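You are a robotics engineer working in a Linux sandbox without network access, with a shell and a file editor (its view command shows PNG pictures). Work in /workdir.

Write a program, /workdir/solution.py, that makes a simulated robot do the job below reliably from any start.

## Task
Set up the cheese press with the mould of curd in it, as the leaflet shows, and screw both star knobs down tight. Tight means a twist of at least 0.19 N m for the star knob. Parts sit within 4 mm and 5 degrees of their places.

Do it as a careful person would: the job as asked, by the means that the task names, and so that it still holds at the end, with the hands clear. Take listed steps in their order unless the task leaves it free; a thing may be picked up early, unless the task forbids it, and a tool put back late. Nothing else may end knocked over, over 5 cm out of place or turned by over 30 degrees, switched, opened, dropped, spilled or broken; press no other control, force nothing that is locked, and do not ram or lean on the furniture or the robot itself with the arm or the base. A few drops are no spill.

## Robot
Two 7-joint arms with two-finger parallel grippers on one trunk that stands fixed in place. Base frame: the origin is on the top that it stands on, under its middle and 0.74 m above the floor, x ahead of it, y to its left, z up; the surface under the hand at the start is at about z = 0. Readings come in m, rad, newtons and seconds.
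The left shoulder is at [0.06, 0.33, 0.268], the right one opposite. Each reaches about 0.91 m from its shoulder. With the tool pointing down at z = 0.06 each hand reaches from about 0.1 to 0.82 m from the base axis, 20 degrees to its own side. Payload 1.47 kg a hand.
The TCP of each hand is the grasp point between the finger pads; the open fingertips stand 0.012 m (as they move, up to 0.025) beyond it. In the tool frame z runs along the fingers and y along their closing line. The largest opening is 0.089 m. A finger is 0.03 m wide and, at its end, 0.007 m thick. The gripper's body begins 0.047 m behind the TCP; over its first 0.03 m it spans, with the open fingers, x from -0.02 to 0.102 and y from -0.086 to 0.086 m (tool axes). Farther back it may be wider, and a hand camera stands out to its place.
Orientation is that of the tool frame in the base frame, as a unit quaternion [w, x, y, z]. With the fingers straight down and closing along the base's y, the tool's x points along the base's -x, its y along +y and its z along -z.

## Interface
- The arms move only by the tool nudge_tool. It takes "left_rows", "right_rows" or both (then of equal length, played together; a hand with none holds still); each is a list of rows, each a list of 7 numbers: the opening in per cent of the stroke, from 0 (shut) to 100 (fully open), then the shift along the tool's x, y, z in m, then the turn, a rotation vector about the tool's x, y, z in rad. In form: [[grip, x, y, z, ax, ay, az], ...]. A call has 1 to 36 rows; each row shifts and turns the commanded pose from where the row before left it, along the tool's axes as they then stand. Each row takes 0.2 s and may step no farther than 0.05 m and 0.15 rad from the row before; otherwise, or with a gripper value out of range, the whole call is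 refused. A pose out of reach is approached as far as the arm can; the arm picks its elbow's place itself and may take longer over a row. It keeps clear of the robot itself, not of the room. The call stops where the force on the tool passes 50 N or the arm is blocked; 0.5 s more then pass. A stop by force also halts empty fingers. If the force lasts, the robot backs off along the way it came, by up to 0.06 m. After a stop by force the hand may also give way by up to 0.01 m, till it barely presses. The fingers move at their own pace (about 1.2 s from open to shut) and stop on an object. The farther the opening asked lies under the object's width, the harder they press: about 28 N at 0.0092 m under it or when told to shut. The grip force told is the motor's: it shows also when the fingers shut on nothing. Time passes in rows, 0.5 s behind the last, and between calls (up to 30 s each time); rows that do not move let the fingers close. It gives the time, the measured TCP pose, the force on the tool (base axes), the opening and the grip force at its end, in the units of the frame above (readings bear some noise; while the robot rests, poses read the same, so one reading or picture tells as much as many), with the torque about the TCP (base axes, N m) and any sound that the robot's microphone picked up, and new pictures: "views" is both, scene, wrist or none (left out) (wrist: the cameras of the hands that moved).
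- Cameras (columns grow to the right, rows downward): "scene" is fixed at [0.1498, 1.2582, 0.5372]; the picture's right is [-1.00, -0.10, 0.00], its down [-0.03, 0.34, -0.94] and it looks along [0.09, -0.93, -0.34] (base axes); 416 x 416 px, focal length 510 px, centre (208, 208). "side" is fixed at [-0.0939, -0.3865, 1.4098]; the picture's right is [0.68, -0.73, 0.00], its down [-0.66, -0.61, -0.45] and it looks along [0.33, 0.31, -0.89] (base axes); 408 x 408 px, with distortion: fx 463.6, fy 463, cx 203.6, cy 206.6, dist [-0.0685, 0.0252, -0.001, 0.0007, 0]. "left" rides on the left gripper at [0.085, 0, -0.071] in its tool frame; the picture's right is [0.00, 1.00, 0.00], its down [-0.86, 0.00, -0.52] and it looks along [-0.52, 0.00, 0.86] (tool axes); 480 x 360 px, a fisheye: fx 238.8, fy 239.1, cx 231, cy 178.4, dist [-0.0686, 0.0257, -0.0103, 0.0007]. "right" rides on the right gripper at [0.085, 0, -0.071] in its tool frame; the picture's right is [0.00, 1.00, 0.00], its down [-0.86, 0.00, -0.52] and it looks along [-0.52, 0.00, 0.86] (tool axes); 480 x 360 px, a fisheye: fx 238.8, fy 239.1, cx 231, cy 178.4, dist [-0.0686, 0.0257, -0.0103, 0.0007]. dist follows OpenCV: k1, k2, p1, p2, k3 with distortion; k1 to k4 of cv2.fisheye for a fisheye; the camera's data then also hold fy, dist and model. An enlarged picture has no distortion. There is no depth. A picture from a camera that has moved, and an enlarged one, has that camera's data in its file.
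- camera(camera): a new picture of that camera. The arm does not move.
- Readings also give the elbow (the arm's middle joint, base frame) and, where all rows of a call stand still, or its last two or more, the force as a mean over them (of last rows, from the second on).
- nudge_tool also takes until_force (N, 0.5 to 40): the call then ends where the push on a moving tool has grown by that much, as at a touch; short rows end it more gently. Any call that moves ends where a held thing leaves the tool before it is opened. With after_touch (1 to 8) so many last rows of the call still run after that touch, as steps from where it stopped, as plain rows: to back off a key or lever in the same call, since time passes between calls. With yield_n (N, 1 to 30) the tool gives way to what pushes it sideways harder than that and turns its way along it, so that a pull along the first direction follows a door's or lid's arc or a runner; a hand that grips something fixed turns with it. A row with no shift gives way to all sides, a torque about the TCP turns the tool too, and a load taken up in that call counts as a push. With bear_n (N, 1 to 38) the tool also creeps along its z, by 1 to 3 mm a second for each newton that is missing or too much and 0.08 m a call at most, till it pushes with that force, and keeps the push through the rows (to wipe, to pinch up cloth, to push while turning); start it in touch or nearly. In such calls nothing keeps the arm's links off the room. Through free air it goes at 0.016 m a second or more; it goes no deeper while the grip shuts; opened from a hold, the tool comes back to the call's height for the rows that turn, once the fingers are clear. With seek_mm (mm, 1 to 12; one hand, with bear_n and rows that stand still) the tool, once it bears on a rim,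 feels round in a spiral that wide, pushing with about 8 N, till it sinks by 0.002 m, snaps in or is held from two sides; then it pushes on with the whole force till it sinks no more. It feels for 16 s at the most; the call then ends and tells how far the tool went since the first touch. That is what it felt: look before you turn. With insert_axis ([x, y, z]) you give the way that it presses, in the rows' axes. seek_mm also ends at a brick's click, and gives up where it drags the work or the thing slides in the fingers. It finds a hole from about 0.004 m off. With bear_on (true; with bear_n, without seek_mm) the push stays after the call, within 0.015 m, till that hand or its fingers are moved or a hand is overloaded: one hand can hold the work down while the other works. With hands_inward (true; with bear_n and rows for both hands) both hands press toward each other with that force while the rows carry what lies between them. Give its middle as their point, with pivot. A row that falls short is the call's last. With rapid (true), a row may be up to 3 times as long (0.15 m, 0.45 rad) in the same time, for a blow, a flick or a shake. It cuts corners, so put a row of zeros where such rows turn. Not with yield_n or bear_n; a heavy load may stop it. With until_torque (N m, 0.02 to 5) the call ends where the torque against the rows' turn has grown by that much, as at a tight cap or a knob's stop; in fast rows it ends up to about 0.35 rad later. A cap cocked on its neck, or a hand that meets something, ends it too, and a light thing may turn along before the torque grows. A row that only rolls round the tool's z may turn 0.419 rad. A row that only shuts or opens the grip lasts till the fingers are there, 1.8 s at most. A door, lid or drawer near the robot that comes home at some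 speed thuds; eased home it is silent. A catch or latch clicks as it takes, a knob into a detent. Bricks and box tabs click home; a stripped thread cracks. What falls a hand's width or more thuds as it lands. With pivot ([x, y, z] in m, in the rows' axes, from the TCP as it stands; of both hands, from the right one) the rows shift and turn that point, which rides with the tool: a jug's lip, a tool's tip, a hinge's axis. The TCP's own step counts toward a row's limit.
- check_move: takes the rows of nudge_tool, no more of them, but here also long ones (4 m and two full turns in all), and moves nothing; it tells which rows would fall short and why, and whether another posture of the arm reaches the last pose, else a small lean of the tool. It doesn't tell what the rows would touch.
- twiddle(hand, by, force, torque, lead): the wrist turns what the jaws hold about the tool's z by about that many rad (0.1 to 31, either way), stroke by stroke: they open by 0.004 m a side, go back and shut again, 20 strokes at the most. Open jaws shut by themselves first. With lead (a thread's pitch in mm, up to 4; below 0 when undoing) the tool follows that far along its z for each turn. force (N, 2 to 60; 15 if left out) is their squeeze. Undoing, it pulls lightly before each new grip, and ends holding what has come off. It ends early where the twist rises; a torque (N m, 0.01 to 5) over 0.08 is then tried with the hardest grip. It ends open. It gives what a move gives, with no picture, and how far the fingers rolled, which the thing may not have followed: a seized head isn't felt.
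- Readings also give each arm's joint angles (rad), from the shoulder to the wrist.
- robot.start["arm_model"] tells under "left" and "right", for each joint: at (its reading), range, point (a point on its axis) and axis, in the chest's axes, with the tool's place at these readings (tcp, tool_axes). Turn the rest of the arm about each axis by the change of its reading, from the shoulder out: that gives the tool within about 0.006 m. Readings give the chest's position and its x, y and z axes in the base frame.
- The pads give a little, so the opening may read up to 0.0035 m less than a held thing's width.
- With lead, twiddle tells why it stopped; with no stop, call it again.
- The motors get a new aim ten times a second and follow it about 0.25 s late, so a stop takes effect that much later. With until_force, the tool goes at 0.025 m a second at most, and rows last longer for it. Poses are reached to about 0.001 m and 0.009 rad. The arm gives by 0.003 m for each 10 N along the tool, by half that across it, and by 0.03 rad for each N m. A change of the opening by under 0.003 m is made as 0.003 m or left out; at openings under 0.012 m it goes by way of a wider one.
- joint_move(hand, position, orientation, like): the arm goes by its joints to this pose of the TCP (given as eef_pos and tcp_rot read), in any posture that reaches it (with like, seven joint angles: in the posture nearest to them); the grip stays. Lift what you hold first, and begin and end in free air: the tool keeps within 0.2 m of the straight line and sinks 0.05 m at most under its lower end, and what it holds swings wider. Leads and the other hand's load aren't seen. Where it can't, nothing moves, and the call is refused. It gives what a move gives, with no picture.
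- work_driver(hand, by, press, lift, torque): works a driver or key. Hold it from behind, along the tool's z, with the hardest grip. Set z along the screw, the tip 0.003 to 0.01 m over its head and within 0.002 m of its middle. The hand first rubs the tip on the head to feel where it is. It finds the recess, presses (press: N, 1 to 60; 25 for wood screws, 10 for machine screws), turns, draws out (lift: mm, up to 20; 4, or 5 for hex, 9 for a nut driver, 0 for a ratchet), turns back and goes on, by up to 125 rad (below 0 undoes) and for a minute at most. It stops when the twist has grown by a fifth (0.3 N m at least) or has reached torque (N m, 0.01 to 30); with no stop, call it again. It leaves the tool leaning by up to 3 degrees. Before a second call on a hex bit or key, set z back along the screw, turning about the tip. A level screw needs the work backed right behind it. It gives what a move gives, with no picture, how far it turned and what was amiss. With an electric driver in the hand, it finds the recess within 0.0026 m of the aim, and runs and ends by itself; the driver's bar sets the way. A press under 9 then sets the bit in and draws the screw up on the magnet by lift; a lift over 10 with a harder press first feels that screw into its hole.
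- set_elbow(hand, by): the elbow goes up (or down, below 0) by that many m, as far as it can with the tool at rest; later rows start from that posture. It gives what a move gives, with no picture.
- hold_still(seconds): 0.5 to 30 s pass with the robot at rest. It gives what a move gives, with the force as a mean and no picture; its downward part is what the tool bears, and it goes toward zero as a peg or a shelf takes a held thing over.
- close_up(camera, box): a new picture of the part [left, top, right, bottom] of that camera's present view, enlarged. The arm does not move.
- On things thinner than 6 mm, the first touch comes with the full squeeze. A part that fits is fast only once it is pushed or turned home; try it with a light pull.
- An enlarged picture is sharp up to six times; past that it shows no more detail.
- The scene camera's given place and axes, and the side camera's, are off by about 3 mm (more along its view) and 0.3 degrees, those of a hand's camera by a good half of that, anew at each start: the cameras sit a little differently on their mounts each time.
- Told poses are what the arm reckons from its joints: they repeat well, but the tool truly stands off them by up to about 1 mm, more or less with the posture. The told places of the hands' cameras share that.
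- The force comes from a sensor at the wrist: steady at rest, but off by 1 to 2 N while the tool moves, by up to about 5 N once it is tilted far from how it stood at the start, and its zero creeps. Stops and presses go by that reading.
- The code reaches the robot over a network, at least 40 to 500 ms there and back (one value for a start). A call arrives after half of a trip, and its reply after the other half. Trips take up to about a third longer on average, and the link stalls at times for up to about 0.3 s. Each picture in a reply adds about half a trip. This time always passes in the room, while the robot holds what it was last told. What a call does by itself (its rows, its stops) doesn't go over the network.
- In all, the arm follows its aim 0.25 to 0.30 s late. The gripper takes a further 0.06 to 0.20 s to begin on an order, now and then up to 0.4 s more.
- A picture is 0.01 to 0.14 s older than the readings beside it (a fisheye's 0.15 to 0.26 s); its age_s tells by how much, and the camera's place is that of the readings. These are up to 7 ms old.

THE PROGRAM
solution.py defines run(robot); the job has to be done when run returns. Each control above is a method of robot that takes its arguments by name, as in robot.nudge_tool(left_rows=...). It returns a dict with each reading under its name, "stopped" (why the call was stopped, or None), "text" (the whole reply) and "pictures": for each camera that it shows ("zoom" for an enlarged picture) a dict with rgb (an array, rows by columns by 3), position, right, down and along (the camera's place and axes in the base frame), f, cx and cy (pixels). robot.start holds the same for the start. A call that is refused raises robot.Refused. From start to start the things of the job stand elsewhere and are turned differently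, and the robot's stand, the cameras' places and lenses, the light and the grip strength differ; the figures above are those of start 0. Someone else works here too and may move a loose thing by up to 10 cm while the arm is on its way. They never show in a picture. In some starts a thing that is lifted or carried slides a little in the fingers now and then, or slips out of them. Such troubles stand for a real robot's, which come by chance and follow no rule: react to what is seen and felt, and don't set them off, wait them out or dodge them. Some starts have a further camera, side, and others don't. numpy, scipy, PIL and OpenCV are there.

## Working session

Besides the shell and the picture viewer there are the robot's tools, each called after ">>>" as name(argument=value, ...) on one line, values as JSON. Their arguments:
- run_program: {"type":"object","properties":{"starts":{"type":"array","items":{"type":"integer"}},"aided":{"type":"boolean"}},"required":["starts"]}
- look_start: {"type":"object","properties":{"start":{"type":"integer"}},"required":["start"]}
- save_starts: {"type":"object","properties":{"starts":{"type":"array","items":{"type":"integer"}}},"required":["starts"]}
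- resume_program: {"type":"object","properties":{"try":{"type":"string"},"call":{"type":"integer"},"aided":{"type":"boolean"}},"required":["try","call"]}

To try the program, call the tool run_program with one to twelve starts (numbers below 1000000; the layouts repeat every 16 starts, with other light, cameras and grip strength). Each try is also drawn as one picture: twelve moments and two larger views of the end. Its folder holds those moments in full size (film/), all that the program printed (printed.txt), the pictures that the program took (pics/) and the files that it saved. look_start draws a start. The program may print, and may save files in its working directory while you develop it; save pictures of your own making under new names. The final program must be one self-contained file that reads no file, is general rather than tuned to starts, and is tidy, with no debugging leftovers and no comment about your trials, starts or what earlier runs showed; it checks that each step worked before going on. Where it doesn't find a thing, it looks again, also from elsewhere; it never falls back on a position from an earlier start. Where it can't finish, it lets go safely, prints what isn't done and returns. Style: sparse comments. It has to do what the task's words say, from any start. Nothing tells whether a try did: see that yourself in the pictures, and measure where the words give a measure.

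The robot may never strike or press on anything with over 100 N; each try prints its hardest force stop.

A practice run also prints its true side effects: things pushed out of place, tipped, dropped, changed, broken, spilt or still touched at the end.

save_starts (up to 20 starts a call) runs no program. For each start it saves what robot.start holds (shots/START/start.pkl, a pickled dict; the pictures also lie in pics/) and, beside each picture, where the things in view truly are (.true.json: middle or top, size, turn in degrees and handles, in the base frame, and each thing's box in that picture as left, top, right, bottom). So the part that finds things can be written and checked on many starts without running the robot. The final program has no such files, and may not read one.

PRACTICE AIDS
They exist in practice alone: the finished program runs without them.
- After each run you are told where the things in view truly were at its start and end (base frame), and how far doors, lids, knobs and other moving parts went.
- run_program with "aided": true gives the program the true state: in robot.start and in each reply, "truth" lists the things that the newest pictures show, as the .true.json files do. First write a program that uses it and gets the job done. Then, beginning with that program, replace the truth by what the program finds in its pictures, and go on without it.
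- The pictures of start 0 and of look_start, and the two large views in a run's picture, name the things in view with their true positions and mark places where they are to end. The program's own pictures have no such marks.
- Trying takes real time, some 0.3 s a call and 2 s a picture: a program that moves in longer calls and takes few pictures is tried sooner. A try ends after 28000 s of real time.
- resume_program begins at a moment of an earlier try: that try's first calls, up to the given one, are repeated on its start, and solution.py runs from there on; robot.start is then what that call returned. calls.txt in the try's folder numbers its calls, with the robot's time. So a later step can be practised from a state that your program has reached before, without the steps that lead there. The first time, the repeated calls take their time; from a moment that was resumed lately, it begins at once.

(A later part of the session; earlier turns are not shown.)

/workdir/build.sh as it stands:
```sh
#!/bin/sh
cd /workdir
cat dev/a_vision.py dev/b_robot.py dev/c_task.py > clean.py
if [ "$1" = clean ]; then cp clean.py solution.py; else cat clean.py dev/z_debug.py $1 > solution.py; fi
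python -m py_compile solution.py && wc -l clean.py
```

```bash
cd /workdir && cat dev/c_task.py
```

```text
# ---------------------------------------------------------------- the job

@dataclass(eq=False)
class Seat:
    """A part's place: on top of the step named by on, its foot rise above that one's foot."""
    kind: Kind
    on: "Seat"
    rise: float
    post: int = None       # the post that it goes over, if on just one
    part: Part = None

    @property
    def z(self):
        return self.on.part.pose[2, 3] + self.rise


def grasp_pose(part, yaw, lean, side):
    """Tool pose that takes a standing part; the lowest corner of a leaning pad stays off the table."""
    kind, slope = part.kind, abs(np.sin(lean))
    corner = max(kind.floor, kind.tips - PAD * slope)
    edge = min(PAD, (kind.tips + 0.002 - corner) / (slope + 1e-9))
    crossing = hanging(part.pose[:3, 3] + UP * (corner + edge * slope), yaw) @ pose((kind.offset[0], side * kind.offset[1], 0))
    return crossing @ pose(axes=turn((0, lean, 0))) @ pose((np.sign(lean) * (PAD - edge), 0, -fingertip(kind.width)))


def grasp_yaws(part):
    if part.kind is BAR:
        return part_yaw(part.pose) + np.array([0, np.pi])
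    if part.kind in (KNOB, DISH):
        return part_yaw(part.pose) + np.arange(6) * np.pi / 3
    return np.arange(24) * np.pi / 12


def wide(kind):
    """Opening with which a part is approached."""
    return kind.width + (0.012 if kind is DISH else 0.018)


def backed(frame, by):
    return frame @ pose((0, 0, -by))


def hover(grasp):
    """The pose on the way to a grasp at which the fingers are still above all loose parts."""
    return backed(grasp, max(0.05, (0.12 - grasp[2, 3]) / -grasp[2, 2]))


class Job:
    def __init__(self, robot):
        self.robot, self.room = robot, Room()
        self.hands = [Hand(robot, name, self.room) for name in SIDE]
        self.ground = Seat(BASE, None, 0.0)
        self.posts = []
        dish = Seat(DISH, self.ground, 0.03)
        mould = Seat(MOULD, dish, 0.005)
        follower = Seat(FOLLOWER, mould, 0.05)
        pusher = Seat(PUSHER, follower, 0.014)
        bar = Seat(BAR, pusher, 0.051)
        springs = [Seat(SPRING, bar, BAR.height, post) for post in (0, 1)]
        washers = [Seat(WASHER, spring, SPRING.height, spring.post) for spring in springs]
        self.knobs = [Seat(KNOB, washer, WASHER.height, washer.post) for washer in washers]
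        self.seats = [dish, mould, follower, pusher, bar, *springs, *washers, *self.knobs]

    def use(self, hand):
        for other in self.hands:
            if other is not hand:
                other.park()
        return hand

    # -- finding things

    def missing(self):
        return [kind for kind, count in STOCK.items() if sum(p.kind is kind for p in self.room.parts) < count]

    def scan(self, hand, least=0.5):
        """Look for the missing parts from where the hand is."""
        view, guesses = hand.picture(), []
        for score, kind, guess in [c for kind in self.missing() for c in candidates(view, kind)]:
            if score > least and np.linalg.norm(guess[:2, 3] - view.eye[:2]) < 0.4 and self.room.vacant(guess[:2, 3], 0):
                guess, share = match(view, kind, guess, (0.02, 0.02, 0, 0, 0, min(0.1, kind.period)))
                guesses.append((score * share, kind, guess))
        for merit, kind, guess in sorted(guesses, key=lambda g: -g[0]):
            if merit > 0.6 * least and kind in self.missing() and self.room.vacant(guess[:2, 3], 0.008):
                found, share, close = hand.sight(kind, guess, 0.012, np.pi / 6 if kind is KNOB else 0.05)
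                if share > 0.65 and close.shows(carry(found, UP * kind.height)):
                    if kind is DISH:
                        found = standing(found[:2, 3], 0, lug_bearing(close, found))
                    self.room.parts.append(Part(kind, found))
                    if kind is BASE:
                        self.set_base(self.room.parts[-1], found)
        self.room.note(view)

    def set_base(self, base, found):
        """Take a new pose of the base, and with it of the posts and of all that is on it."""
        if not self.posts:
            self.ground.part, base.placed = base, True
            self.posts = [Part(POST, base.pose @ pose((x, 0, 0)), True) for x in (-POST_X, POST_X)]
            self.room.parts += self.posts
        change = found @ np.linalg.inv(base.pose)
        for part in self.room.parts:
            if part.placed:
                part.pose = change @ part.pose

    def survey(self, hands, stations, least=0.5, thorough=False):
        for hand in hands:
            for radius, azimuth in stations:
                if not thorough and not self.missing():
                    return
                self.use(hand).opening = STROKE
                poses = hand.route(hand.station(radius, SIDE[hand.name] * azimuth, 0.34))
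                if poses:
                    hand.follow(poses)
                    self.scan(hand, least)

    def search(self, first):
        hands = sorted(self.hands, key=lambda hand: hand is not first)
        self.survey(hands, STATIONS)
        self.survey(hands, MORE_STATIONS, 0.35)
        if self.missing():
            raise Trouble("not found: " + ", ".join(kind.name for kind in self.missing()))

    def prepare(self):
        for hand in self.hands:
            self.room.note(View(hand.lens, hand.mount))
            hand.go(at_height(hand.aim, max(0.38, hand.aim[2, 3])), 0.04)
        for hand in self.hands:
            hand.unwind(hand.station(TUCKED, hand.azimuth(hand.aim), 0.38))
            self.room.note(hand.picture())
        self.survey(self.hands[::-1], STATIONS, thorough=True)

    def locate(self, hand, part, span=0.006):
        """Measure a part of the press afresh."""
        found, share, view = hand.sight(part.kind, part.pose, span, 0.03)
        if share < 0.5:
            raise Trouble(f"the {part.kind.name} is not seen in its place")
        part.pose = found
        return view

    def calibrate(self, hand):
        """Find how the camera sits on the hand, from several views of a post's end."""
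        post = min(self.posts, key=lambda p: hand.radius(p.pose))
        self.use(hand).opening = 0.03
        rays, eyes = [], []
        for roll, back, height in CALIBRATION_VIEWS:
            goal = hanging(carry(post.pose, UP * (POST_TOP + height)), hand.azimuth(post.pose) + roll) @ pose((-back, 0, 0))
            poses = hand.route(goal) if hand.spare(goal) > 0 else None
            if poses:
                hand.follow(poses + [goal])
                found, share, view = hand.sight(POST, post.pose, 0.01)
                if share > 0.45:
                    post.pose = found
                    rays.append(view.local(carry(found, UP * POST_TOP)))
                    eyes.append(view.told)
        if len(rays) < 4:
            raise Trouble("the post is not seen from enough sides")

        def misses(x):
            mount, top = pose(x[:3], turn(x[3:6])), (*x[6:], POST_TOP)
            seen = np.array([carry(np.linalg.inv(eye @ mount), top) for eye in eyes])
            off = seen[:, :2] - np.array(rays)[:, :2] * (seen[:, 2] / np.array(rays)[:, 2])[:, None]
            return np.r_[off.ravel() / 0.00015, x[:3] / 0.003, x[3:6] / 0.006]

        x = least_squares(misses, np.r_[np.zeros(6), post.pose[:2, 3]], loss="soft_l1", x_scale=0.001).x
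        hand.mount, hand.calibrated = pose(x[:3], turn(x[3:6])), True

    # -- taking

    def grasps(self, hand, part):
        """Ways for a hand to take a part, as (cost, yaw, lean, side), the best first."""
        ways = []
        for lean in np.radians((0, -10, -20, -30, -38)):
            for yaw in grasp_yaws(part):
                for side in (1, -1) if part.kind.offset[1] else (1,):
                    grasp = grasp_pose(part, yaw, lean, side)
                    spare = min(hand.spare(grasp), hand.spare(hover(grasp)))
                    if spare > 0:
                        balls = hand.balls([backed(grasp, d) for d in (0, 0.03, 0.06, 0.12)], wide(part.kind) + 0.004)
                        cost = (self.room.crowding(balls, [part]) + 100 * (balls[:, 2] < balls[:, 3] - 0.001).any()
                                + 10 * (lean < 0) - 8 * lean + 30 * max(0, 0.06 - spare) + 0.1 * abs(hand.roll(grasp)))
                        ways.append((cost, yaw, lean, side))
        return sorted(way for way in ways if way[0] < 50)

    def take(self, hand, part, ways):
        """Pick a part up; returns the lean of the grasp."""
        kind = part.kind
        self.use(hand).opening = wide(kind)
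        hand.lift_elbow()
        for _, yaw, lean, side in ways[:12]:
            grasp = grasp_pose(part, yaw, lean, side)
            poses = hand.route(hover(grasp))
            if poses and hand.reaches(poses + [grasp]):
                break
        else:
            raise Trouble(f"the {kind.name} is out of reach")
        hand.follow(poses)

        before = part.pose
        found, share, view = hand.sight(kind, before, 0.012, np.pi / 6 if kind is KNOB else 0.06)
        if share < 0.6:
            self.room.parts.remove(part)
            raise Trouble(f"the {kind.name} has moved")
        part.pose = standing(found[:2, 3], 0, lug_bearing(view, found)) if kind is DISH else found
        yaw = min(grasp_yaws(part), key=lambda y: abs(wrap(y - yaw)))
        grasp = grasp_pose(part, yaw, lean, side)
        near = backed(grasp, kind.height - kind.tips + 0.008)
        hand.settle(near)
        if hand.feel(grasp, 0.004):
            raise Trouble(f"the fingers meet something at the {kind.name}")

        hand.fingers(0 if kind.width < 0.012 else kind.width - 0.012)
        hand.load, hand.held = kind, np.linalg.inv(hand.tcp) @ part.pose
        hand.held[1, 3] = -side * kind.offset[1]
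        self.room.parts.remove(part)
        hand.check_load()
        hand.go(raised(hand.aim, 0.012), 0.003)
        hand.go(hover(hand.aim), 0.01)
        hand.check_load()
        return lean

    def let_go(self, hand, clear):
        """Open a little, and draw the fingers off along themselves."""
        kind = hand.load
        hand.fingers(kind.width + 0.008)
        hand.load = None
        hand.go(backed(hand.aim, clear), 0.008)

    def set_down(self, hand, taker):
        """Stand the held part on a free spot from which taker can lift it with the tool upright."""
        kind, start = hand.load, hand.aim @ hand.held
        spots = []
        for xy in grid((0.15, -0.6), (0.6, 0.6), 0.03)[..., :2].reshape(-1, 2):
            spot = standing(xy)
            if 0.26 < taker.radius(spot) < 0.52 and self.room.vacant(xy, kind.extent + 0.035):
                spot = standing(xy, 0, part_yaw(start) + hand.azimuth(spot) - hand.azimuth(start))
                goal = spot @ np.linalg.inv(hand.held)
                if min(hand.spare(goal), hand.spare(hover(goal))) > 0.04:
                    spots.append((self.room.crowding(hand.balls([goal, hover(goal)])) + 3 * apart(spot, start), spot))
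        for _, spot in sorted(spots, key=lambda s: s[0])[:10]:
            goal = spot @ np.linalg.inv(hand.held)
            poses = hand.route(hover(goal))
            if poses and hand.reaches(poses + [goal]):
                break
        else:
            raise Trouble(f"there is no room to set the {kind.name} down")
        hand.follow(poses)
        self.inspect(hand)
        goal = spot @ np.linalg.inv(hand.held)
        hand.settle(raised(goal, 0.008))
        hand.feel(raised(goal, -0.004), 0.001, 3.0)
        self.let_go(hand, 0.06)
        self.room.parts.append(Part(kind, spot))

    def fetch(self, seat):
        """Returns a hand that holds the seat's part upright and can bring it there."""
        place = at_height(self.posts[seat.post].pose if seat.post is not None else self.ground.part.pose, 0.3)
        able = [hand for hand in self.hands if hand.radius(place) < 0.6]
        for _ in range(3):
            if seat.kind in self.missing():
                self.search(able[0])
            plans = [(ways[0][0] + 12 * (hand not in able) + 3 * hand.radius(place) + 3 * hand.radius(part.pose), hand, part, ways)
                     for part in self.room.parts if part.kind is seat.kind and not part.placed
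                     for hand in self.hands for ways in [self.grasps(hand, part)] if ways]
            if not plans:
                raise Trouble(f"there is no way to take the {seat.kind.name}")
            _, hand, part, ways = min(plans, key=lambda plan: plan[0])
            if not hand.calibrated:
                self.calibrate(hand)
            if self.take(hand, part, ways) == 0 and hand in able:
                return hand
            self.set_down(hand, hand if hand in able else able[0])
        raise Trouble(f"the {seat.kind.name} cannot be taken upright")

    # -- placing

    def inspect(self, hand):
        """Measure how the part lies in the fingers: it may have slid or swung between the pads."""
        hand.check_load()
        kind = hand.load
        view = hand.close_up(kind, hand.tcp @ hand.held, 0.006)
        tool = view.told @ np.linalg.inv(hand.camera)
        sag, spin = 0.03 * bool(kind.offset[1]), 0.015 * any(kind.half)
        found, share = match(view, kind, tool @ hand.held, (0.001, 0.0015, 0.001, sag, 0.02, spin), tool)
        slid, better = match(view, kind, tool @ hand.held, (0.005, 0.001, 0.006, sag, 0.15, spin), tool)
        if better > share + 0.08:
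            found, share = slid, better
        if share < 0.35:
            raise Trouble(f"the {kind.name} is not seen in the fingers")
        hand.held = np.linalg.inv(tool) @ found

    def mouth(self, seat):
        """Height at which the part's foot first meets the press."""
        below = seat.on.part
        return POST_TOP if seat.post is not None or seat.kind is BAR else below.pose[2, 3] + below.kind.height

    def approach(self, hand, seat):
        """Choose the held part's turn, look at its place from there, and return its pose in place."""
        kind, base = seat.kind, self.ground.part.pose
        cues = self.posts if kind is BAR else [seat.on.part if seat.post is None else self.posts[seat.post]]
        turned = wrap(part_yaw(hand.aim @ hand.held) - tool_yaw(hand.aim))
        yaws = part_yaw(base) + (np.array([0, np.pi]) if any(kind.offset) else np.arange(24) * np.pi / 12)

        def target(yaw):
            return standing(np.mean([cue.pose[:2, 3] for cue in cues], axis=0), seat.z, yaw + turned)

        def vantage(cue, yaw):
            hang = hand.aim[2, 3] - (hand.aim @ hand.held)[2, 3]
            aside = (-0.06, 0.055, 0) if kind is BAR else (-0.06 if cue.kind is POST else -0.085, 0, 0)
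            return hanging((*cue.pose[:2, 3], POST_TOP + 0.028 + hang), yaw) @ pose(aside)

        def cost(yaw):
            goal = target(yaw) @ np.linalg.inv(hand.held)
            looks = [vantage(cue, yaw) for cue in cues]
            spare = min(hand.spare(p) for p in [goal, at_height(goal, looks[0][2, 3]), *looks])
            stack = [p for p in self.room.parts if p.placed and (p.kind is not POST or p in cues)]
            crowding = self.room.crowding(hand.balls([goal, raised(goal, 0.04), raised(goal, 0.08), *looks]), stack)
            start = ROLL_LIMIT - 0.2 if kind is KNOB else 0
            return crowding + 100 * (spare < 0) + 30 * max(0, 0.06 - spare) + 0.3 * abs(hand.roll(goal) - start)

        yaw = min(yaws, key=cost)
        for cue in cues:
            hand.travel(vantage(cue, yaw))
            self.locate(hand, cue)
        self.inspect(hand)
        place = target(yaw)
        if kind is BAR:
            across = bearing(cues[1].pose[:, 3] - cues[0].pose[:, 3])
            place = standing(place[:2, 3], seat.z, part_yaw(place) + wrap(across - part_yaw(place), np.pi))
        return place

    def insert(self, hand, seat, place):
        """Lower the held part into its place, trying beside it where it lands on a rim."""
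        mouth, to_tool = self.mouth(seat), np.linalg.inv(hand.held)

        def foot():
            return (hand.tcp @ hand.held)[2, 3]

        hand.go(at_height(place @ to_tool, hand.aim[2, 3]))
        for shift in SHIFTS:
            aim = pose((*shift, 0)) @ place
            hand.settle(at_height(aim, mouth + 0.003) @ to_tool)
            stages = [(mouth - 0.005, 0.001), (seat.z + 0.006, 0.004), (seat.z - 0.006, 0.001)]
            for z, step in stages:
                if z < foot() - 0.001 and hand.feel(at_height(aim, z) @ to_tool, step):
                    break
            if foot() < max(seat.z + 0.002, mouth - 0.008):
                return at_height(aim, foot())
            hand.go(at_height(aim, mouth + 0.005) @ to_tool, 0.004)
        raise Trouble(f"the {seat.kind.name} does not go into its place")

    def fit(self, seat):
        hand = self.fetch(seat)
        place = self.approach(hand, seat)
        if seat.kind is KNOB:
            return self.thread(hand, seat, place)
        part = Part(seat.kind, self.insert(hand, seat, place), True)
        self.let_go(hand, 0.07)
        self.room.parts.append(part)
        seat.part = part
        self.locate(hand, part)

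    def thread(self, hand, seat, place):
        to_tool = np.linalg.inv(hand.held)
        hand.go(at_height(place @ to_tool, hand.aim[2, 3]))
        hand.settle(at_height(place, POST_TOP + 0.003) @ to_tool)
        hand.feel(at_height(place, POST_TOP - 0.01) @ to_tool, 0.001, 3.0)
        _save(self)
        raise Trouble("not written")

    def recover(self):
        raise Trouble("not written")

    def run(self):
        self.prepare()
        self.search(self.hands[0])
        for seat in self.seats:
            if not seat.part:
                self.fit(seat)


def run(robot):
    Job(robot).run()
```

```bash
cd /workdir && cat dev/z_debug.py; cat ed.py; cat mkres.py; cat clean.py; cat mont.py; ls runs
```

```text
# ================= DEV ONLY
import pickle, time, traceback, functools
np.set_printoptions(precision=4, suppress=True, linewidth=200)
_n = [0]; _T = [0.0]; _calls = [0]; _quiet = [0]
def log(*a): print(f"[{_calls[0]} {_T[0]:.0f}s]", *a)
def _p(f): return np.r_[f[:3, 3] * 1000, np.degrees(part_yaw(f)), np.degrees(tilt(f))].round(2)
_match = match
def match(view, kind, guess, spans, tool=None):
    f, s = _match(view, kind, guess, spans, tool)
    if view.picture.get("model") != "fisheye":
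        _n[0] += 1
        img = np.ascontiguousarray(view.picture["rgb"]).copy()
        o = kind.outline(carry(np.linalg.inv(f), view.eye))
        for u in view.pixels(carry(f, o[:, :3])):
            if np.abs(u).max() < 2000: cv2.circle(img, (int(u[0] * 16), int(u[1] * 16)), 12, (0, 255, 0), -1, cv2.LINE_AA, 4)
        cv2.putText(img, f"{_n[0]} c{_calls[0]} {kind.name} {s:.2f}", (4, 20), 0, 0.6, (255, 255, 0), 2)
        cv2.imwrite(f"ov_{_n[0]:03d}.jpg", img[..., ::-1])
        _M.append(dict(n=_n[0], call=_calls[0], kind=kind.name, guess=guess, spans=spans, tool=tool, told=view.told, frame=view.frame, found=f, share=s))
        log("match", _n[0], kind.name, f"{s:.2f}", _p(f), "d", ((f - guess)[:3, 3] * 1000 @ (np.eye(3) if tool is None else tool[:3, :3])).round(2))
    return f, s
_M = []
class _Spy:
    def __init__(s, r): s._r = r; s.start = r.start; s.Refused = r.Refused
    def __getattr__(s, k):
        def f(**a):
            _calls[0] += 1
            r = getattr(s._r, k)(**a)
            _T[0] = r.get("t", _T[0])
            if r.get("stopped"): "by as much as was asked" in r["stopped"] or log("STOP", k, r["stopped"])
            if k == "check_move" and "every row" not in r["text"]: log("check:", r["text"][:260])
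            if k in ("twiddle",) or "sound" in r.get("text", "") or "heard" in r.get("text", ""): log("TEXT", r["text"][:700].replace("\n", " | "))
            return r
        return f
def _trace(cls, name, after):
    g = getattr(cls, name)
    @functools.wraps(g)
    def f(self, *a, **k):
        r = g(self, *a, **k); after(self, r, *a, **k); return r
    setattr(cls, name, f)
def _err(h): return f"err {((h.tcp - h.aim)[:3, 3] * 1000).round(1)} rot {(rotvec(h.tcp[:3, :3] @ h.aim[:3, :3].T) * 1000).round(0)} F {np.array(h.read('wrist_force'))} w {h.read('grip_width')} gf {h.read('grasp_force')}"
_trace(Hand, "settle", lambda h, r, g: log("settle", _err(h)))
_trace(Hand, "feel", lambda h, r, *a: log("feel", r, "foot", _p(h.tcp @ h.held) if h.load else _p(h.tcp), _err(h)))
_trace(Hand, "fingers", lambda h, r, o: log("fingers", round(o, 4), _err(h)))
_g = Hand.lift_elbow
def _le(h):
    a, c = np.array(h.read("joint angles")), _calls[0]; _g(h)
    if c != _calls[0]: log("elbow", a, np.array(h.read("joint angles")), _err(h))
Hand.lift_elbow = _le
_trace(Hand, "unwind", lambda h, r, g: log("unwind", h.name, np.array(h.read("joint angles"))))
_trace(Job, "scan", lambda j, r, h, *a: log("scan", h.name, _p(h.tcp), "missing", [k.name for k in j.missing()]))
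_trace(Job, "calibrate", lambda j, r, h: log("mount", h.name, h.mount[:3, 3] * 1000, rotvec(h.mount[:3, :3]) * 1000))
_trace(Job, "take", lambda j, r, h, p, w: log("TOOK", h.name, p.kind.name, "lean", round(np.degrees(r)), "cost", round(w[0][0], 1), "held", h.held[:3, 3] * 1000, "q", np.array(h.read("joint angles"))))
_trace(Job, "inspect", lambda j, r, h: log("held", h.held[:3, 3] * 1000, "axis", h.held[:3, 2], _err(h)))
_trace(Job, "fit", lambda j, r, s: log("=== FITTED", s.kind.name, _p(s.part.pose), "rel base", (np.linalg.inv(j.ground.part.pose) @ s.part.pose)[:3, 3] * 1000))
_STATE = None
def _save(j):
    P = j.room.parts
    st = dict(call=_calls[0], bare=np.packbits(j.room.bare), parts=[(p.kind.name, p.pose, p.placed) for p in P], seats=[P.index(s.part) if s.part in P else None for s in [j.ground, *j.seats]],
              posts=[P.index(p) for p in j.posts], hands=[dict(mount=h.mount, calibrated=h.calibrated, aim=h.aim, opening=h.opening, held=h.held, load=h.load and h.load.name) for h in j.hands])
    pickle.dump(st, open(f"state_{_calls[0]}.pkl", "wb"))
def _restore(j, st):
    K = {k.name: k for k in [*STOCK, POST]}; _calls[0] = st["call"] + 3
    j.room.bare = np.unpackbits(st["bare"])[:j.room.bare.size].reshape(j.room.bare.shape) > 0
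    P = j.room.parts = [Part(K[n], p, pl) for n, p, pl in st["parts"]]
    for s, i in zip([j.ground, *j.seats], st["seats"]): s.part = None if i is None else P[i]
    j.posts = [P[i] for i in st["posts"]]
    for h, d in zip(j.hands, st["hands"]): h.__dict__.update(d); h.load = d["load"] and K[d["load"]]
    j.room.note(View(j.hands[0].lens, j.hands[0].mount)); j.prepare = lambda: None
for _name in ("fit", "prepare", "fetch"): _trace(Job, _name, lambda j, r, *a: _save(j))
_init = Trouble.__init__
def _ti(self, *a): log("TROUBLE", *a); _init(self, *a)
Trouble.__init__ = _ti
def run(robot):
    spy = _Spy(robot)
    if any(n not in robot.start.get("pictures", {}) or "arm_model" not in robot.start for n in SIDE):
        spy.start = dict(robot.hold_still(seconds=0.5)); spy.start["pictures"] = {n: robot.camera(camera=n)["pictures"][n] for n in SIDE}
    job = Job(spy)
    if _STATE: _restore(job, _STATE)
    import sys, io
    out, sys.stdout = sys.stdout, open("log.txt", "w", buffering=1)
    try: job.run()
    except Exception: traceback.print_exc(file=sys.stdout)
    log("end"); sys.stdout = out
    for l in open("log.txt"):
        if "TROUBLE" in l or "Error" in l or not l.startswith(("[", " ", "Trace")): print(l.strip()[:150])
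    pickle.dump(_M, open("matches.pkl", "wb"))
    r = job.room
    if r.to_wall is not None:
        img = np.dstack([(r.to_leaflet < 0) * 255, r.bare * 160, (r.to_wall < 0) * 255]).astype(np.uint8)
        cv2.imwrite("room.png", img.transpose(1, 0, 2)[::-1, ::-1])
import sys
def sub(f,a,b,n=1):
    p='/workdir/dev/'+{'a':'a_vision.py','b':'b_robot.py','c':'c_task.py','z':'z_debug.py'}.get(f,f)
    s=open(p).read()
    assert s.count(a)>=1, ('missing',a[:60])
    assert n==0 or s.count(a)==n, ('count',s.count(a),a[:60])
    open(p,'w').write(s.replace(a,b))
def between(f,start,end,new):
    p='/workdir/dev/'+{'a':'a_vision.py','b':'b_robot.py','c':'c_task.py','z':'z_debug.py'}.get(f,f)
    s=open(p).read(); i=s.index(start); j=s.index(end,i+1) if end else len(s)
    open(p,'w').write(s[:i]+new+s[j:])
import sys,base64,zlib,subprocess
run,call=sys.argv[1:3]
b=base64.b64encode(zlib.compress(open(f'/workdir/runs/{run}/state_{call}.pkl','rb').read())).decode()
open('/workdir/dev/_res.py','w').write(f"import base64, zlib\n_STATE = pickle.loads(zlib.decompress(base64.b64decode('{b}')))\n"+''.join(open(f).read() for f in sys.argv[3:]))
subprocess.run(['/workdir/build.sh','dev/_res.py'])
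"""Set up the cheese press as its leaflet shows and screw both star knobs tight.

Poses are 4x4 matrices in the base frame; a part's pose is that of the middle of its foot.
"""
from dataclasses import dataclass
from functools import cached_property

import cv2
import numpy as np
from scipy.optimize import least_squares
from scipy.spatial.transform import Rotation

UP = np.array([0.0, 0.0, 1.0])
SIDE = {"left": 1, "right": -1}
SHOULDERS = {name: np.array([0.06, 0.33 * side]) for name, side in SIDE.items()}
FEET = [(np.zeros(2), 0.055)] + [(xy, 0.063) for xy in SHOULDERS.values()]
STROKE, PAD, WRIST = 0.089, 0.015, 0.247   # full opening, half a pad's width, wrist behind the TCP
ROLL_LIMIT = 2.7
TUCKED = 0.21                              # distance of a drawn-in hand from its shoulder

# Places to look from, as distance from the shoulder and azimuth (outward is positive).
STATIONS = [(0.23, -1.2), (0.42, -0.7), (0.4, -0.1), (0.24, 0.2)]
MORE_STATIONS = [(0.23, -1.6), (0.36, -1.1), (0.25, -0.6), (0.52, -0.7), (0.5, -0.3), (0.45, 0.3), (0.25, 0.9)]
# Roll of the wrist, and the TCP's distance behind and above the post's end.
CALIBRATION_VIEWS = [(-1.9, 0.075, 0.06), (-1.9, 0.0, 0.06), (0.0, 0.0, 0.06), (0.0, 0.075, 0.06),
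                     (0.0, 0.04, 0.13), (1.9, 0.075, 0.06), (1.9, 0.0, 0.06)]
SHIFTS = [(0, 0), (0, 0)] + [(r * np.cos(a), r * np.sin(a)) for r, n in ((0.0011, 4), (0.002, 6))
                             for a in np.arange(n) * 2 * np.pi / n]


class Trouble(Exception):
    """A step went wrong and may be tried again."""


# ---------------------------------------------------------------- geometry

def wrap(angle, period=2 * np.pi):
    return (angle + period / 2) % period - period / 2


def turn(vector):
    return Rotation.from_rotvec(vector).as_matrix()


def rotvec(matrix):
    return Rotation.from_matrix(matrix).as_rotvec()


def pose(position=(0, 0, 0), axes=np.eye(3)):
    result = np.eye(4)
    result[:3, :3], result[:3, 3] = axes, position
    return result


def standing(xy, z=0.0, yaw=0.0):
    return pose((xy[0], xy[1], z), turn(UP * yaw))


def hanging(position, yaw, lean=0.0):
    """Tool pointing down with its camera toward yaw; a positive lean raises the camera."""
    return pose(position, turn(UP * yaw) @ np.diag([1, -1, -1]) @ turn((0, lean, 0)))


def raised(frame, by):
    return pose(UP * by) @ frame


def at_height(frame, z):
    return raised(frame, z - frame[2, 3])


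def carry(frame, points):
    return np.asarray(points) @ frame[:3, :3].T + frame[:3, 3]


def bearing(vector):
    return np.arctan2(vector[1], vector[0])


def heading(angle):
    return np.array([np.cos(angle), np.sin(angle)])


def part_yaw(frame):
    return bearing(frame[:, 0])


def tool_yaw(frame):
    return bearing(frame[:, 1]) + np.pi / 2


def tilt(frame):
    return np.arccos(min(1.0, abs(frame[2, 2])))


def apart(a, b):
    return np.linalg.norm(a[:2, 3] - b[:2, 3])


def corner_distance(a, b):
    """Signed distance to a corner, from the signed distances to its two sides."""
    return np.hypot(np.maximum(a, 0), np.maximum(b, 0)) + np.minimum(np.maximum(a, b), 0)


def line(start, end, step, spin):
    """Poses from start to end, no more than step and spin apart."""
    shift, twist = end[:3, 3] - start[:3, 3], rotvec(end[:3, :3] @ start[:3, :3].T)
    count = int(max(np.linalg.norm(shift) / step, np.linalg.norm(twist) / spin)) + 1
    return [pose(start[:3, 3] + t * shift, turn(t * twist) @ start[:3, :3]) for t in np.arange(1, count + 1) / count]


# ---------------------------------------------------------------- the parts

def ring(radius, z, count=48, x=0.0, lobes=0.0):
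    """Edge points, each followed by its tangent."""
    a = np.linspace(0, 2 * np.pi, count, endpoint=False)
    r, dr = radius + lobes * np.cos(6 * a), -6 * lobes * np.sin(6 * a)
    c, s = np.cos(a), np.sin(a)
    tangent = np.c_[dr * c - r * s, dr * s + r * c, 0 * a]
    return np.c_[x + r * c, r * s, z + 0 * a, tangent / np.hypot(r, dr)[:, None]]


def rectangle(half_x, half_y, z, spacing):
    edges = []
    for sign in (1, -1):
        for x in np.arange(spacing / 2 - half_x, half_x, spacing):
            edges.append((x, sign * half_y, z, -sign, 0, 0))
        for y in np.arange(spacing / 2 - half_y, half_y, spacing):
            edges.append((sign * half_x, y, z, 0, sign, 0))
    return np.array(edges)


@dataclass(eq=False)
class Kind:
    name: str
    height: float
    radius: float
    edges: np.ndarray
    paint: str = ""
    face: float = 0.0          # height of the face that shows the paint
    half: tuple = (0.0, 0.0)   # half sides, for the rectangular parts
    period: float = 0.0        # turn after which it looks the same; 0 if round
    skirt: np.ndarray = None   # lower edges, seen only on the near side
    shaft: tuple = None        # heights between which its flanks are seen
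    width: float = 0.0         # between the pads
    tips: float = 0.0          # height of the fingertips in the grasp
    floor: float = 0.002       # lowest height that a pad's corner may take
    offset: tuple = (0.0, 0.0)  # of the grasp from the part's axis, in tool x and y

    @property
    def extent(self):
        return np.hypot(*self.half) + self.radius

    def distance(self, frame, points):
        """Level distance of points from the part's footprint."""
        x, y = np.moveaxis((points[..., :2] - frame[:2, 3]) @ frame[:2, :2], -1, 0)
        return corner_distance(np.abs(x) - self.half[0], np.abs(y) - self.half[1]) - self.radius

    def outline(self, eye):
        """The edges that are seen from eye, in the part's own frame."""
        edges = [self.edges]
        if self.skirt is not None:
            outward = np.cross(self.skirt[:, 3:], UP)
            sight = eye - self.skirt[:, :3]
            near = (outward * sight).sum(1) > 0.3 * np.linalg.norm(sight[:, :2], axis=1)
            edges.append(self.skirt[near & (self.skirt[:, :2] @ eye[:2] > 0)])
        if self.shaft:
            spread = np.arccos(min(1.0, self.radius / np.linalg.norm(eye[:2])))
            for a in (bearing(eye) - spread, bearing(eye) + spread):
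                edges.append([(*self.radius * heading(a), z, *UP) for z in np.linspace(*self.shaft, 10)])
        return np.vstack(edges)


POST_X, POST_TOP = 0.088, 0.222
POST = Kind("post", POST_TOP, 0.005, ring(0.004, POST_TOP), shaft=(0.213, 0.2205))
BASE = Kind("press base", 0.034, 0.0, np.r_[rectangle(0.12, 0.082, 0.034, 0.008), ring(0.063, 0.034)],
            "wood", 0.034, half=(0.12, 0.082), period=np.pi)
DISH = Kind("whey dish", 0.024, 0.062, np.r_[ring(0.062, 0.024, 64), ring(0.059, 0.024, 64)],
            "steel", 0.016, width=0.005, tips=0.011, floor=0.008, offset=(0.0, 0.0595))
MOULD = Kind("curd mould", 0.074, 0.05, np.r_[ring(0.05, 0.074, 64), ring(0.047, 0.074, 64)],
             "cream", 0.066, width=0.005, tips=0.059, floor=0.058, offset=(0.0, 0.0473))
FOLLOWER = Kind("follower disc", 0.038, 0.046, np.r_[ring(0.046, 0.014, 72), ring(0.007, 0.038, 24)],
                "wood", 0.014, width=0.018, tips=0.017, floor=0.0165)
PUSHER = Kind("pusher block", 0.063, 0.025, np.r_[ring(0.025, 0.051, 64), ring(0.0035, 0.063, 16)],
              "brown", 0.051, width=0.05, tips=0.024)
BAR = Kind("press bar", 0.018, 0.0,
           np.vstack([rectangle(0.112, 0.018, 0.018, 0.006)]
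                     + [ring(0.0058, 0.018, 24, x) for x in (-POST_X, 0, POST_X)]),
           "wood", 0.018, half=(0.112, 0.018), period=np.pi, width=0.036, tips=0.003, offset=(0.033, 0.0))
SPRING = Kind("press spring", 0.036, 0.011, np.r_[ring(0.011, 0.036), ring(0.006, 0.036, 32)],
              "red", 0.03, width=0.022, tips=0.014)
WASHER = Kind("thrust washer", 0.009, 0.015, np.r_[ring(0.015, 0.009), ring(0.0055, 0.009, 32)],
              "brass", 0.008, width=0.03, tips=0.002)
KNOB = Kind("star knob", 0.028, 0.02, ring(0.0185, 0.027, 96, lobes=0.0032), "black", 0.025,
            period=np.pi / 3, skirt=ring(0.0185, 0.015, 96, lobes=0.0032), width=0.038, tips=0.012)
STOCK = {BASE: 1, BAR: 1, MOULD: 1, DISH: 1, FOLLOWER: 1, PUSHER: 1, SPRING: 2, WASHER: 2, KNOB: 2}

# Ranges of log red/blue, log red/green and log brightness, each relative to the table top.
PAINTS = {
    "table": [((-9, 0.25), (-9, 0.14), (-9, 0.7))],
< truncated lines 309-876 >
...bda g: -g[0]):
            if merit > 0.6 * least and kind in self.missing() and self.room.vacant(guess[:2, 3], 0.008):
                found, share, close = hand.sight(kind, guess, 0.012, np.pi / 6 if kind is KNOB else 0.05)
                if share > 0.65 and close.shows(carry(found, UP * kind.height)):
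                    if kind is DISH:
                        found = standing(found[:2, 3], 0, lug_bearing(close, found))
                    self.room.parts.append(Part(kind, found))
                    if kind is BASE:
                        self.set_base(self.room.parts[-1], found)
        self.room.note(view)

    def set_base(self, base, found):
        """Take a new pose of the base, and with it of the posts and of all that is on it."""
        if not self.posts:
            self.ground.part, base.placed = base, True
            self.posts = [Part(POST, base.pose @ pose((x, 0, 0)), True) for x in (-POST_X, POST_X)]
            self.room.parts += self.posts
        change = found @ np.linalg.inv(base.pose)
        for part in self.room.parts:
            if part.placed:
                part.pose = change @ part.pose

    def survey(self, hands, stations, least=0.5, thorough=False):
        for hand in hands:
            for radius, azimuth in stations:
                if not thorough and not self.missing():
                    return
                self.use(hand).opening = STROKE
                poses = hand.route(hand.station(radius, SIDE[hand.name] * azimuth, 0.34))
                if poses:
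                    hand.follow(poses)
                    self.scan(hand, least)

    def search(self, first):
        hands = sorted(self.hands, key=lambda hand: hand is not first)
        self.survey(hands, STATIONS)
        self.survey(hands, MORE_STATIONS, 0.35)
        if self.missing():
            raise Trouble("not found: " + ", ".join(kind.name for kind in self.missing()))

    def prepare(self):
        for hand in self.hands:
            self.room.note(View(hand.lens, hand.mount))
            hand.go(at_height(hand.aim, max(0.38, hand.aim[2, 3])), 0.04)
        for hand in self.hands:
            hand.unwind(hand.station(TUCKED, hand.azimuth(hand.aim), 0.38))
            self.room.note(hand.picture())
        self.survey(self.hands[::-1], STATIONS, thorough=True)

    def locate(self, hand, part, span=0.006):
        """Measure a part of the press afresh."""
        found, share, view = hand.sight(part.kind, part.pose, span, 0.03)
        if share < 0.5:
            raise Trouble(f"the {part.kind.name} is not seen in its place")
        part.pose = found
        return view

    def calibrate(self, hand):
        """Find how the camera sits on the hand, from several views of a post's end."""
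        post = min(self.posts, key=lambda p: hand.radius(p.pose))
        self.use(hand).opening = 0.03
        rays, eyes = [], []
        for roll, back, height in CALIBRATION_VIEWS:
            goal = hanging(carry(post.pose, UP * (POST_TOP + height)), hand.azimuth(post.pose) + roll) @ pose((-back, 0, 0))
            poses = hand.route(goal) if hand.spare(goal) > 0 else None
            if poses:
                hand.follow(poses + [goal])
                found, share, view = hand.sight(POST, post.pose, 0.01)
                if share > 0.45:
                    post.pose = found
                    rays.append(view.local(carry(found, UP * POST_TOP)))
                    eyes.append(view.told)
        if len(rays) < 4:
            raise Trouble("the post is not seen from enough sides")

        def misses(x):
            mount, top = pose(x[:3], turn(x[3:6])), (*x[6:], POST_TOP)
            seen = np.array([carry(np.linalg.inv(eye @ mount), top) for eye in eyes])
            off = seen[:, :2] - np.array(rays)[:, :2] * (seen[:, 2] / np.array(rays)[:, 2])[:, None]
            return np.r_[off.ravel() / 0.00015, x[:3] / 0.003, x[3:6] / 0.006]

        x = least_squares(misses, np.r_[np.zeros(6), post.pose[:2, 3]], loss="soft_l1", x_scale=0.001).x
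        hand.mount, hand.calibrated = pose(x[:3], turn(x[3:6])), True

    # -- taking

    def grasps(self, hand, part):
        """Ways for a hand to take a part, as (cost, yaw, lean, side), the best first."""
        ways = []
        for lean in np.radians((0, -10, -20, -30, -38)):
            for yaw in grasp_yaws(part):
                for side in (1, -1) if part.kind.offset[1] else (1,):
                    grasp = grasp_pose(part, yaw, lean, side)
                    spare = min(hand.spare(grasp), hand.spare(hover(grasp)))
                    if spare > 0:
                        balls = hand.balls([backed(grasp, d) for d in (0, 0.03, 0.06, 0.12)], wide(part.kind) + 0.004)
                        cost = (self.room.crowding(balls, [part]) + 100 * (balls[:, 2] < balls[:, 3] - 0.001).any()
                                + 10 * (lean < 0) - 8 * lean + 30 * max(0, 0.06 - spare) + 0.1 * abs(hand.roll(grasp)))
                        ways.append((cost, yaw, lean, side))
        return sorted(way for way in ways if way[0] < 50)

    def take(self, hand, part, ways):
        """Pick a part up; returns the lean of the grasp."""
        kind = part.kind
        self.use(hand).opening = wide(kind)
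        hand.lift_elbow()
        for _, yaw, lean, side in ways[:12]:
            grasp = grasp_pose(part, yaw, lean, side)
            poses = hand.route(hover(grasp))
            if poses and hand.reaches(poses + [grasp]):
                break
        else:
            raise Trouble(f"the {kind.name} is out of reach")
        hand.follow(poses)

        before = part.pose
        found, share, view = hand.sight(kind, before, 0.012, np.pi / 6 if kind is KNOB else 0.06)
        if share < 0.6:
            self.room.parts.remove(part)
            raise Trouble(f"the {kind.name} has moved")
        part.pose = standing(found[:2, 3], 0, lug_bearing(view, found)) if kind is DISH else found
        yaw = min(grasp_yaws(part), key=lambda y: abs(wrap(y - yaw)))
        grasp = grasp_pose(part, yaw, lean, side)
        near = backed(grasp, kind.height - kind.tips + 0.008)
        hand.settle(near)
        if hand.feel(grasp, 0.004):
            raise Trouble(f"the fingers meet something at the {kind.name}")

        hand.fingers(0 if kind.width < 0.012 else kind.width - 0.012)
        hand.load, hand.held = kind, np.linalg.inv(hand.tcp) @ part.pose
        hand.held[1, 3] = -side * kind.offset[1]
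        self.room.parts.remove(part)
        hand.check_load()
        hand.go(raised(hand.aim, 0.012), 0.003)
        hand.go(hover(hand.aim), 0.01)
        hand.check_load()
        return lean

    def let_go(self, hand, clear):
        """Open a little, and draw the fingers off along themselves."""
        kind = hand.load
        hand.fingers(kind.width + 0.008)
        hand.load = None
        hand.go(backed(hand.aim, clear), 0.008)

    def set_down(self, hand, taker):
        """Stand the held part on a free spot from which taker can lift it with the tool upright."""
        kind, start = hand.load, hand.aim @ hand.held
        spots = []
        for xy in grid((0.15, -0.6), (0.6, 0.6), 0.03)[..., :2].reshape(-1, 2):
            spot = standing(xy)
            if 0.26 < taker.radius(spot) < 0.52 and self.room.vacant(xy, kind.extent + 0.035):
                spot = standing(xy, 0, part_yaw(start) + hand.azimuth(spot) - hand.azimuth(start))
                goal = spot @ np.linalg.inv(hand.held)
                if min(hand.spare(goal), hand.spare(hover(goal))) > 0.04:
                    spots.append((self.room.crowding(hand.balls([goal, hover(goal)])) + 3 * apart(spot, start), spot))
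        for _, spot in sorted(spots, key=lambda s: s[0])[:10]:
            goal = spot @ np.linalg.inv(hand.held)
            poses = hand.route(hover(goal))
            if poses and hand.reaches(poses + [goal]):
                break
        else:
            raise Trouble(f"there is no room to set the {kind.name} down")
        hand.follow(poses)
        self.inspect(hand)
        goal = spot @ np.linalg.inv(hand.held)
        hand.settle(raised(goal, 0.008))
        hand.feel(raised(goal, -0.004), 0.001, 3.0)
        self.let_go(hand, 0.06)
        self.room.parts.append(Part(kind, spot))

    def fetch(self, seat):
        """Returns a hand that holds the seat's part upright and can bring it there."""
        place = at_height(self.posts[seat.post].pose if seat.post is not None else self.ground.part.pose, 0.3)
        able = [hand for hand in self.hands if hand.radius(place) < 0.6]
        for _ in range(3):
            if seat.kind in self.missing():
                self.search(able[0])
            plans = [(ways[0][0] + 12 * (hand not in able) + 3 * hand.radius(place) + 3 * hand.radius(part.pose), hand, part, ways)
                     for part in self.room.parts if part.kind is seat.kind and not part.placed
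                     for hand in self.hands for ways in [self.grasps(hand, part)] if ways]
            if not plans:
                raise Trouble(f"there is no way to take the {seat.kind.name}")
            _, hand, part, ways = min(plans, key=lambda plan: plan[0])
            if not hand.calibrated:
                self.calibrate(hand)
            if self.take(hand, part, ways) == 0 and hand in able:
                return hand
            self.set_down(hand, hand if hand in able else able[0])
        raise Trouble(f"the {seat.kind.name} cannot be taken upright")

    # -- placing

    def inspect(self, hand):
        """Measure how the part lies in the fingers: it may have slid or swung between the pads."""
        hand.check_load()
        kind = hand.load
        view = hand.close_up(kind, hand.tcp @ hand.held, 0.006)
        tool = view.told @ np.linalg.inv(hand.camera)
        sag, spin = 0.03 * bool(kind.offset[1]), 0.015 * any(kind.half)
        found, share = match(view, kind, tool @ hand.held, (0.001, 0.0015, 0.001, sag, 0.02, spin), tool)
        slid, better = match(view, kind, tool @ hand.held, (0.005, 0.001, 0.006, sag, 0.15, spin), tool)
        if better > share + 0.08:
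            found, share = slid, better
        if share < 0.35:
            raise Trouble(f"the {kind.name} is not seen in the fingers")
        hand.held = np.linalg.inv(tool) @ found

    def mouth(self, seat):
        """Height at which the part's foot first meets the press."""
        below = seat.on.part
        return POST_TOP if seat.post is not None or seat.kind is BAR else below.pose[2, 3] + below.kind.height

    def approach(self, hand, seat):
        """Choose the held part's turn, look at its place from there, and return its pose in place."""
        kind, base = seat.kind, self.ground.part.pose
        cues = self.posts if kind is BAR else [seat.on.part if seat.post is None else self.posts[seat.post]]
        turned = wrap(part_yaw(hand.aim @ hand.held) - tool_yaw(hand.aim))
        yaws = part_yaw(base) + (np.array([0, np.pi]) if any(kind.offset) else np.arange(24) * np.pi / 12)

        def target(yaw):
            return standing(np.mean([cue.pose[:2, 3] for cue in cues], axis=0), seat.z, yaw + turned)

        def vantage(cue, yaw):
            hang = hand.aim[2, 3] - (hand.aim @ hand.held)[2, 3]
            aside = (-0.06, 0.055, 0) if kind is BAR else (-0.06 if cue.kind is POST else -0.085, 0, 0)
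            return hanging((*cue.pose[:2, 3], POST_TOP + 0.028 + hang), yaw) @ pose(aside)

        def cost(yaw):
            goal = target(yaw) @ np.linalg.inv(hand.held)
            looks = [vantage(cue, yaw) for cue in cues]
            spare = min(hand.spare(p) for p in [goal, at_height(goal, looks[0][2, 3]), *looks])
            stack = [p for p in self.room.parts if p.placed and (p.kind is not POST or p in cues)]
            crowding = self.room.crowding(hand.balls([goal, raised(goal, 0.04), raised(goal, 0.08), *looks]), stack)
            start = ROLL_LIMIT - 0.2 if kind is KNOB else 0
            return crowding + 100 * (spare < 0) + 30 * max(0, 0.06 - spare) + 0.3 * abs(hand.roll(goal) - start)

        yaw = min(yaws, key=cost)
        for cue in cues:
            hand.travel(vantage(cue, yaw))
            self.locate(hand, cue)
        self.inspect(hand)
        place = target(yaw)
        if kind is BAR:
            across = bearing(cues[1].pose[:, 3] - cues[0].pose[:, 3])
            place = standing(place[:2, 3], seat.z, part_yaw(place) + wrap(across - part_yaw(place), np.pi))
        return place

    def insert(self, hand, seat, place):
        """Lower the held part into its place, trying beside it where it lands on a rim."""
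        mouth, to_tool = self.mouth(seat), np.linalg.inv(hand.held)

        def foot():
            return (hand.tcp @ hand.held)[2, 3]

        hand.go(at_height(place @ to_tool, hand.aim[2, 3]))
        for shift in SHIFTS:
            aim = pose((*shift, 0)) @ place
            hand.settle(at_height(aim, mouth + 0.003) @ to_tool)
            stages = [(mouth - 0.005, 0.001), (seat.z + 0.006, 0.004), (seat.z - 0.006, 0.001)]
            for z, step in stages:
                if z < foot() - 0.001 and hand.feel(at_height(aim, z) @ to_tool, step):
                    break
            if foot() < max(seat.z + 0.002, mouth - 0.008):
                return at_height(aim, foot())
            hand.go(at_height(aim, mouth + 0.005) @ to_tool, 0.004)
        raise Trouble(f"the {seat.kind.name} does not go into its place")

    def fit(self, seat):
        hand = self.fetch(seat)
        place = self.approach(hand, seat)
        if seat.kind is KNOB:
            return self.thread(hand, seat, place)
        part = Part(seat.kind, self.insert(hand, seat, place), True)
        self.let_go(hand, 0.07)
        self.room.parts.append(part)
        seat.part = part
        self.locate(hand, part)

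    def thread(self, hand, seat, place):
        to_tool = np.linalg.inv(hand.held)
        hand.go(at_height(place @ to_tool, hand.aim[2, 3]))
        hand.settle(at_height(place, POST_TOP + 0.003) @ to_tool)
        hand.feel(at_height(place, POST_TOP - 0.01) @ to_tool, 0.001, 3.0)
        _save(self)
        raise Trouble("not written")

    def recover(self):
        raise Trouble("not written")

    def run(self):
        self.prepare()
        self.search(self.hands[0])
        for seat in self.seats:
            if not seat.part:
                self.fit(seat)


def run(robot):
    Job(robot).run()
import sys, numpy as np
from PIL import Image, ImageDraw
out=sys.argv[1]; n=int(sys.argv[2]); fs=sys.argv[3:]
ims=[Image.open(f).convert('RGB') for f in fs]
w=max(i.width for i in ims); h=max(i.height for i in ims)
M=Image.new('RGB',(w*n,h*((len(ims)+n-1)//n)))
for k,i in enumerate(ims):
    ImageDraw.Draw(i).text((2,2),fs[k].split('/')[-1],fill=(255,255,0))
    M.paste(i,(w*(k%n),h*(k//n)))
M.save(out)
002_start0
003_start1
004_start0
005_start0
006_start0
007_start12
007_start2
007_start6
008_start2
011_start0
012_start0
013_start0
014_start0
015_start1
015_start3
```

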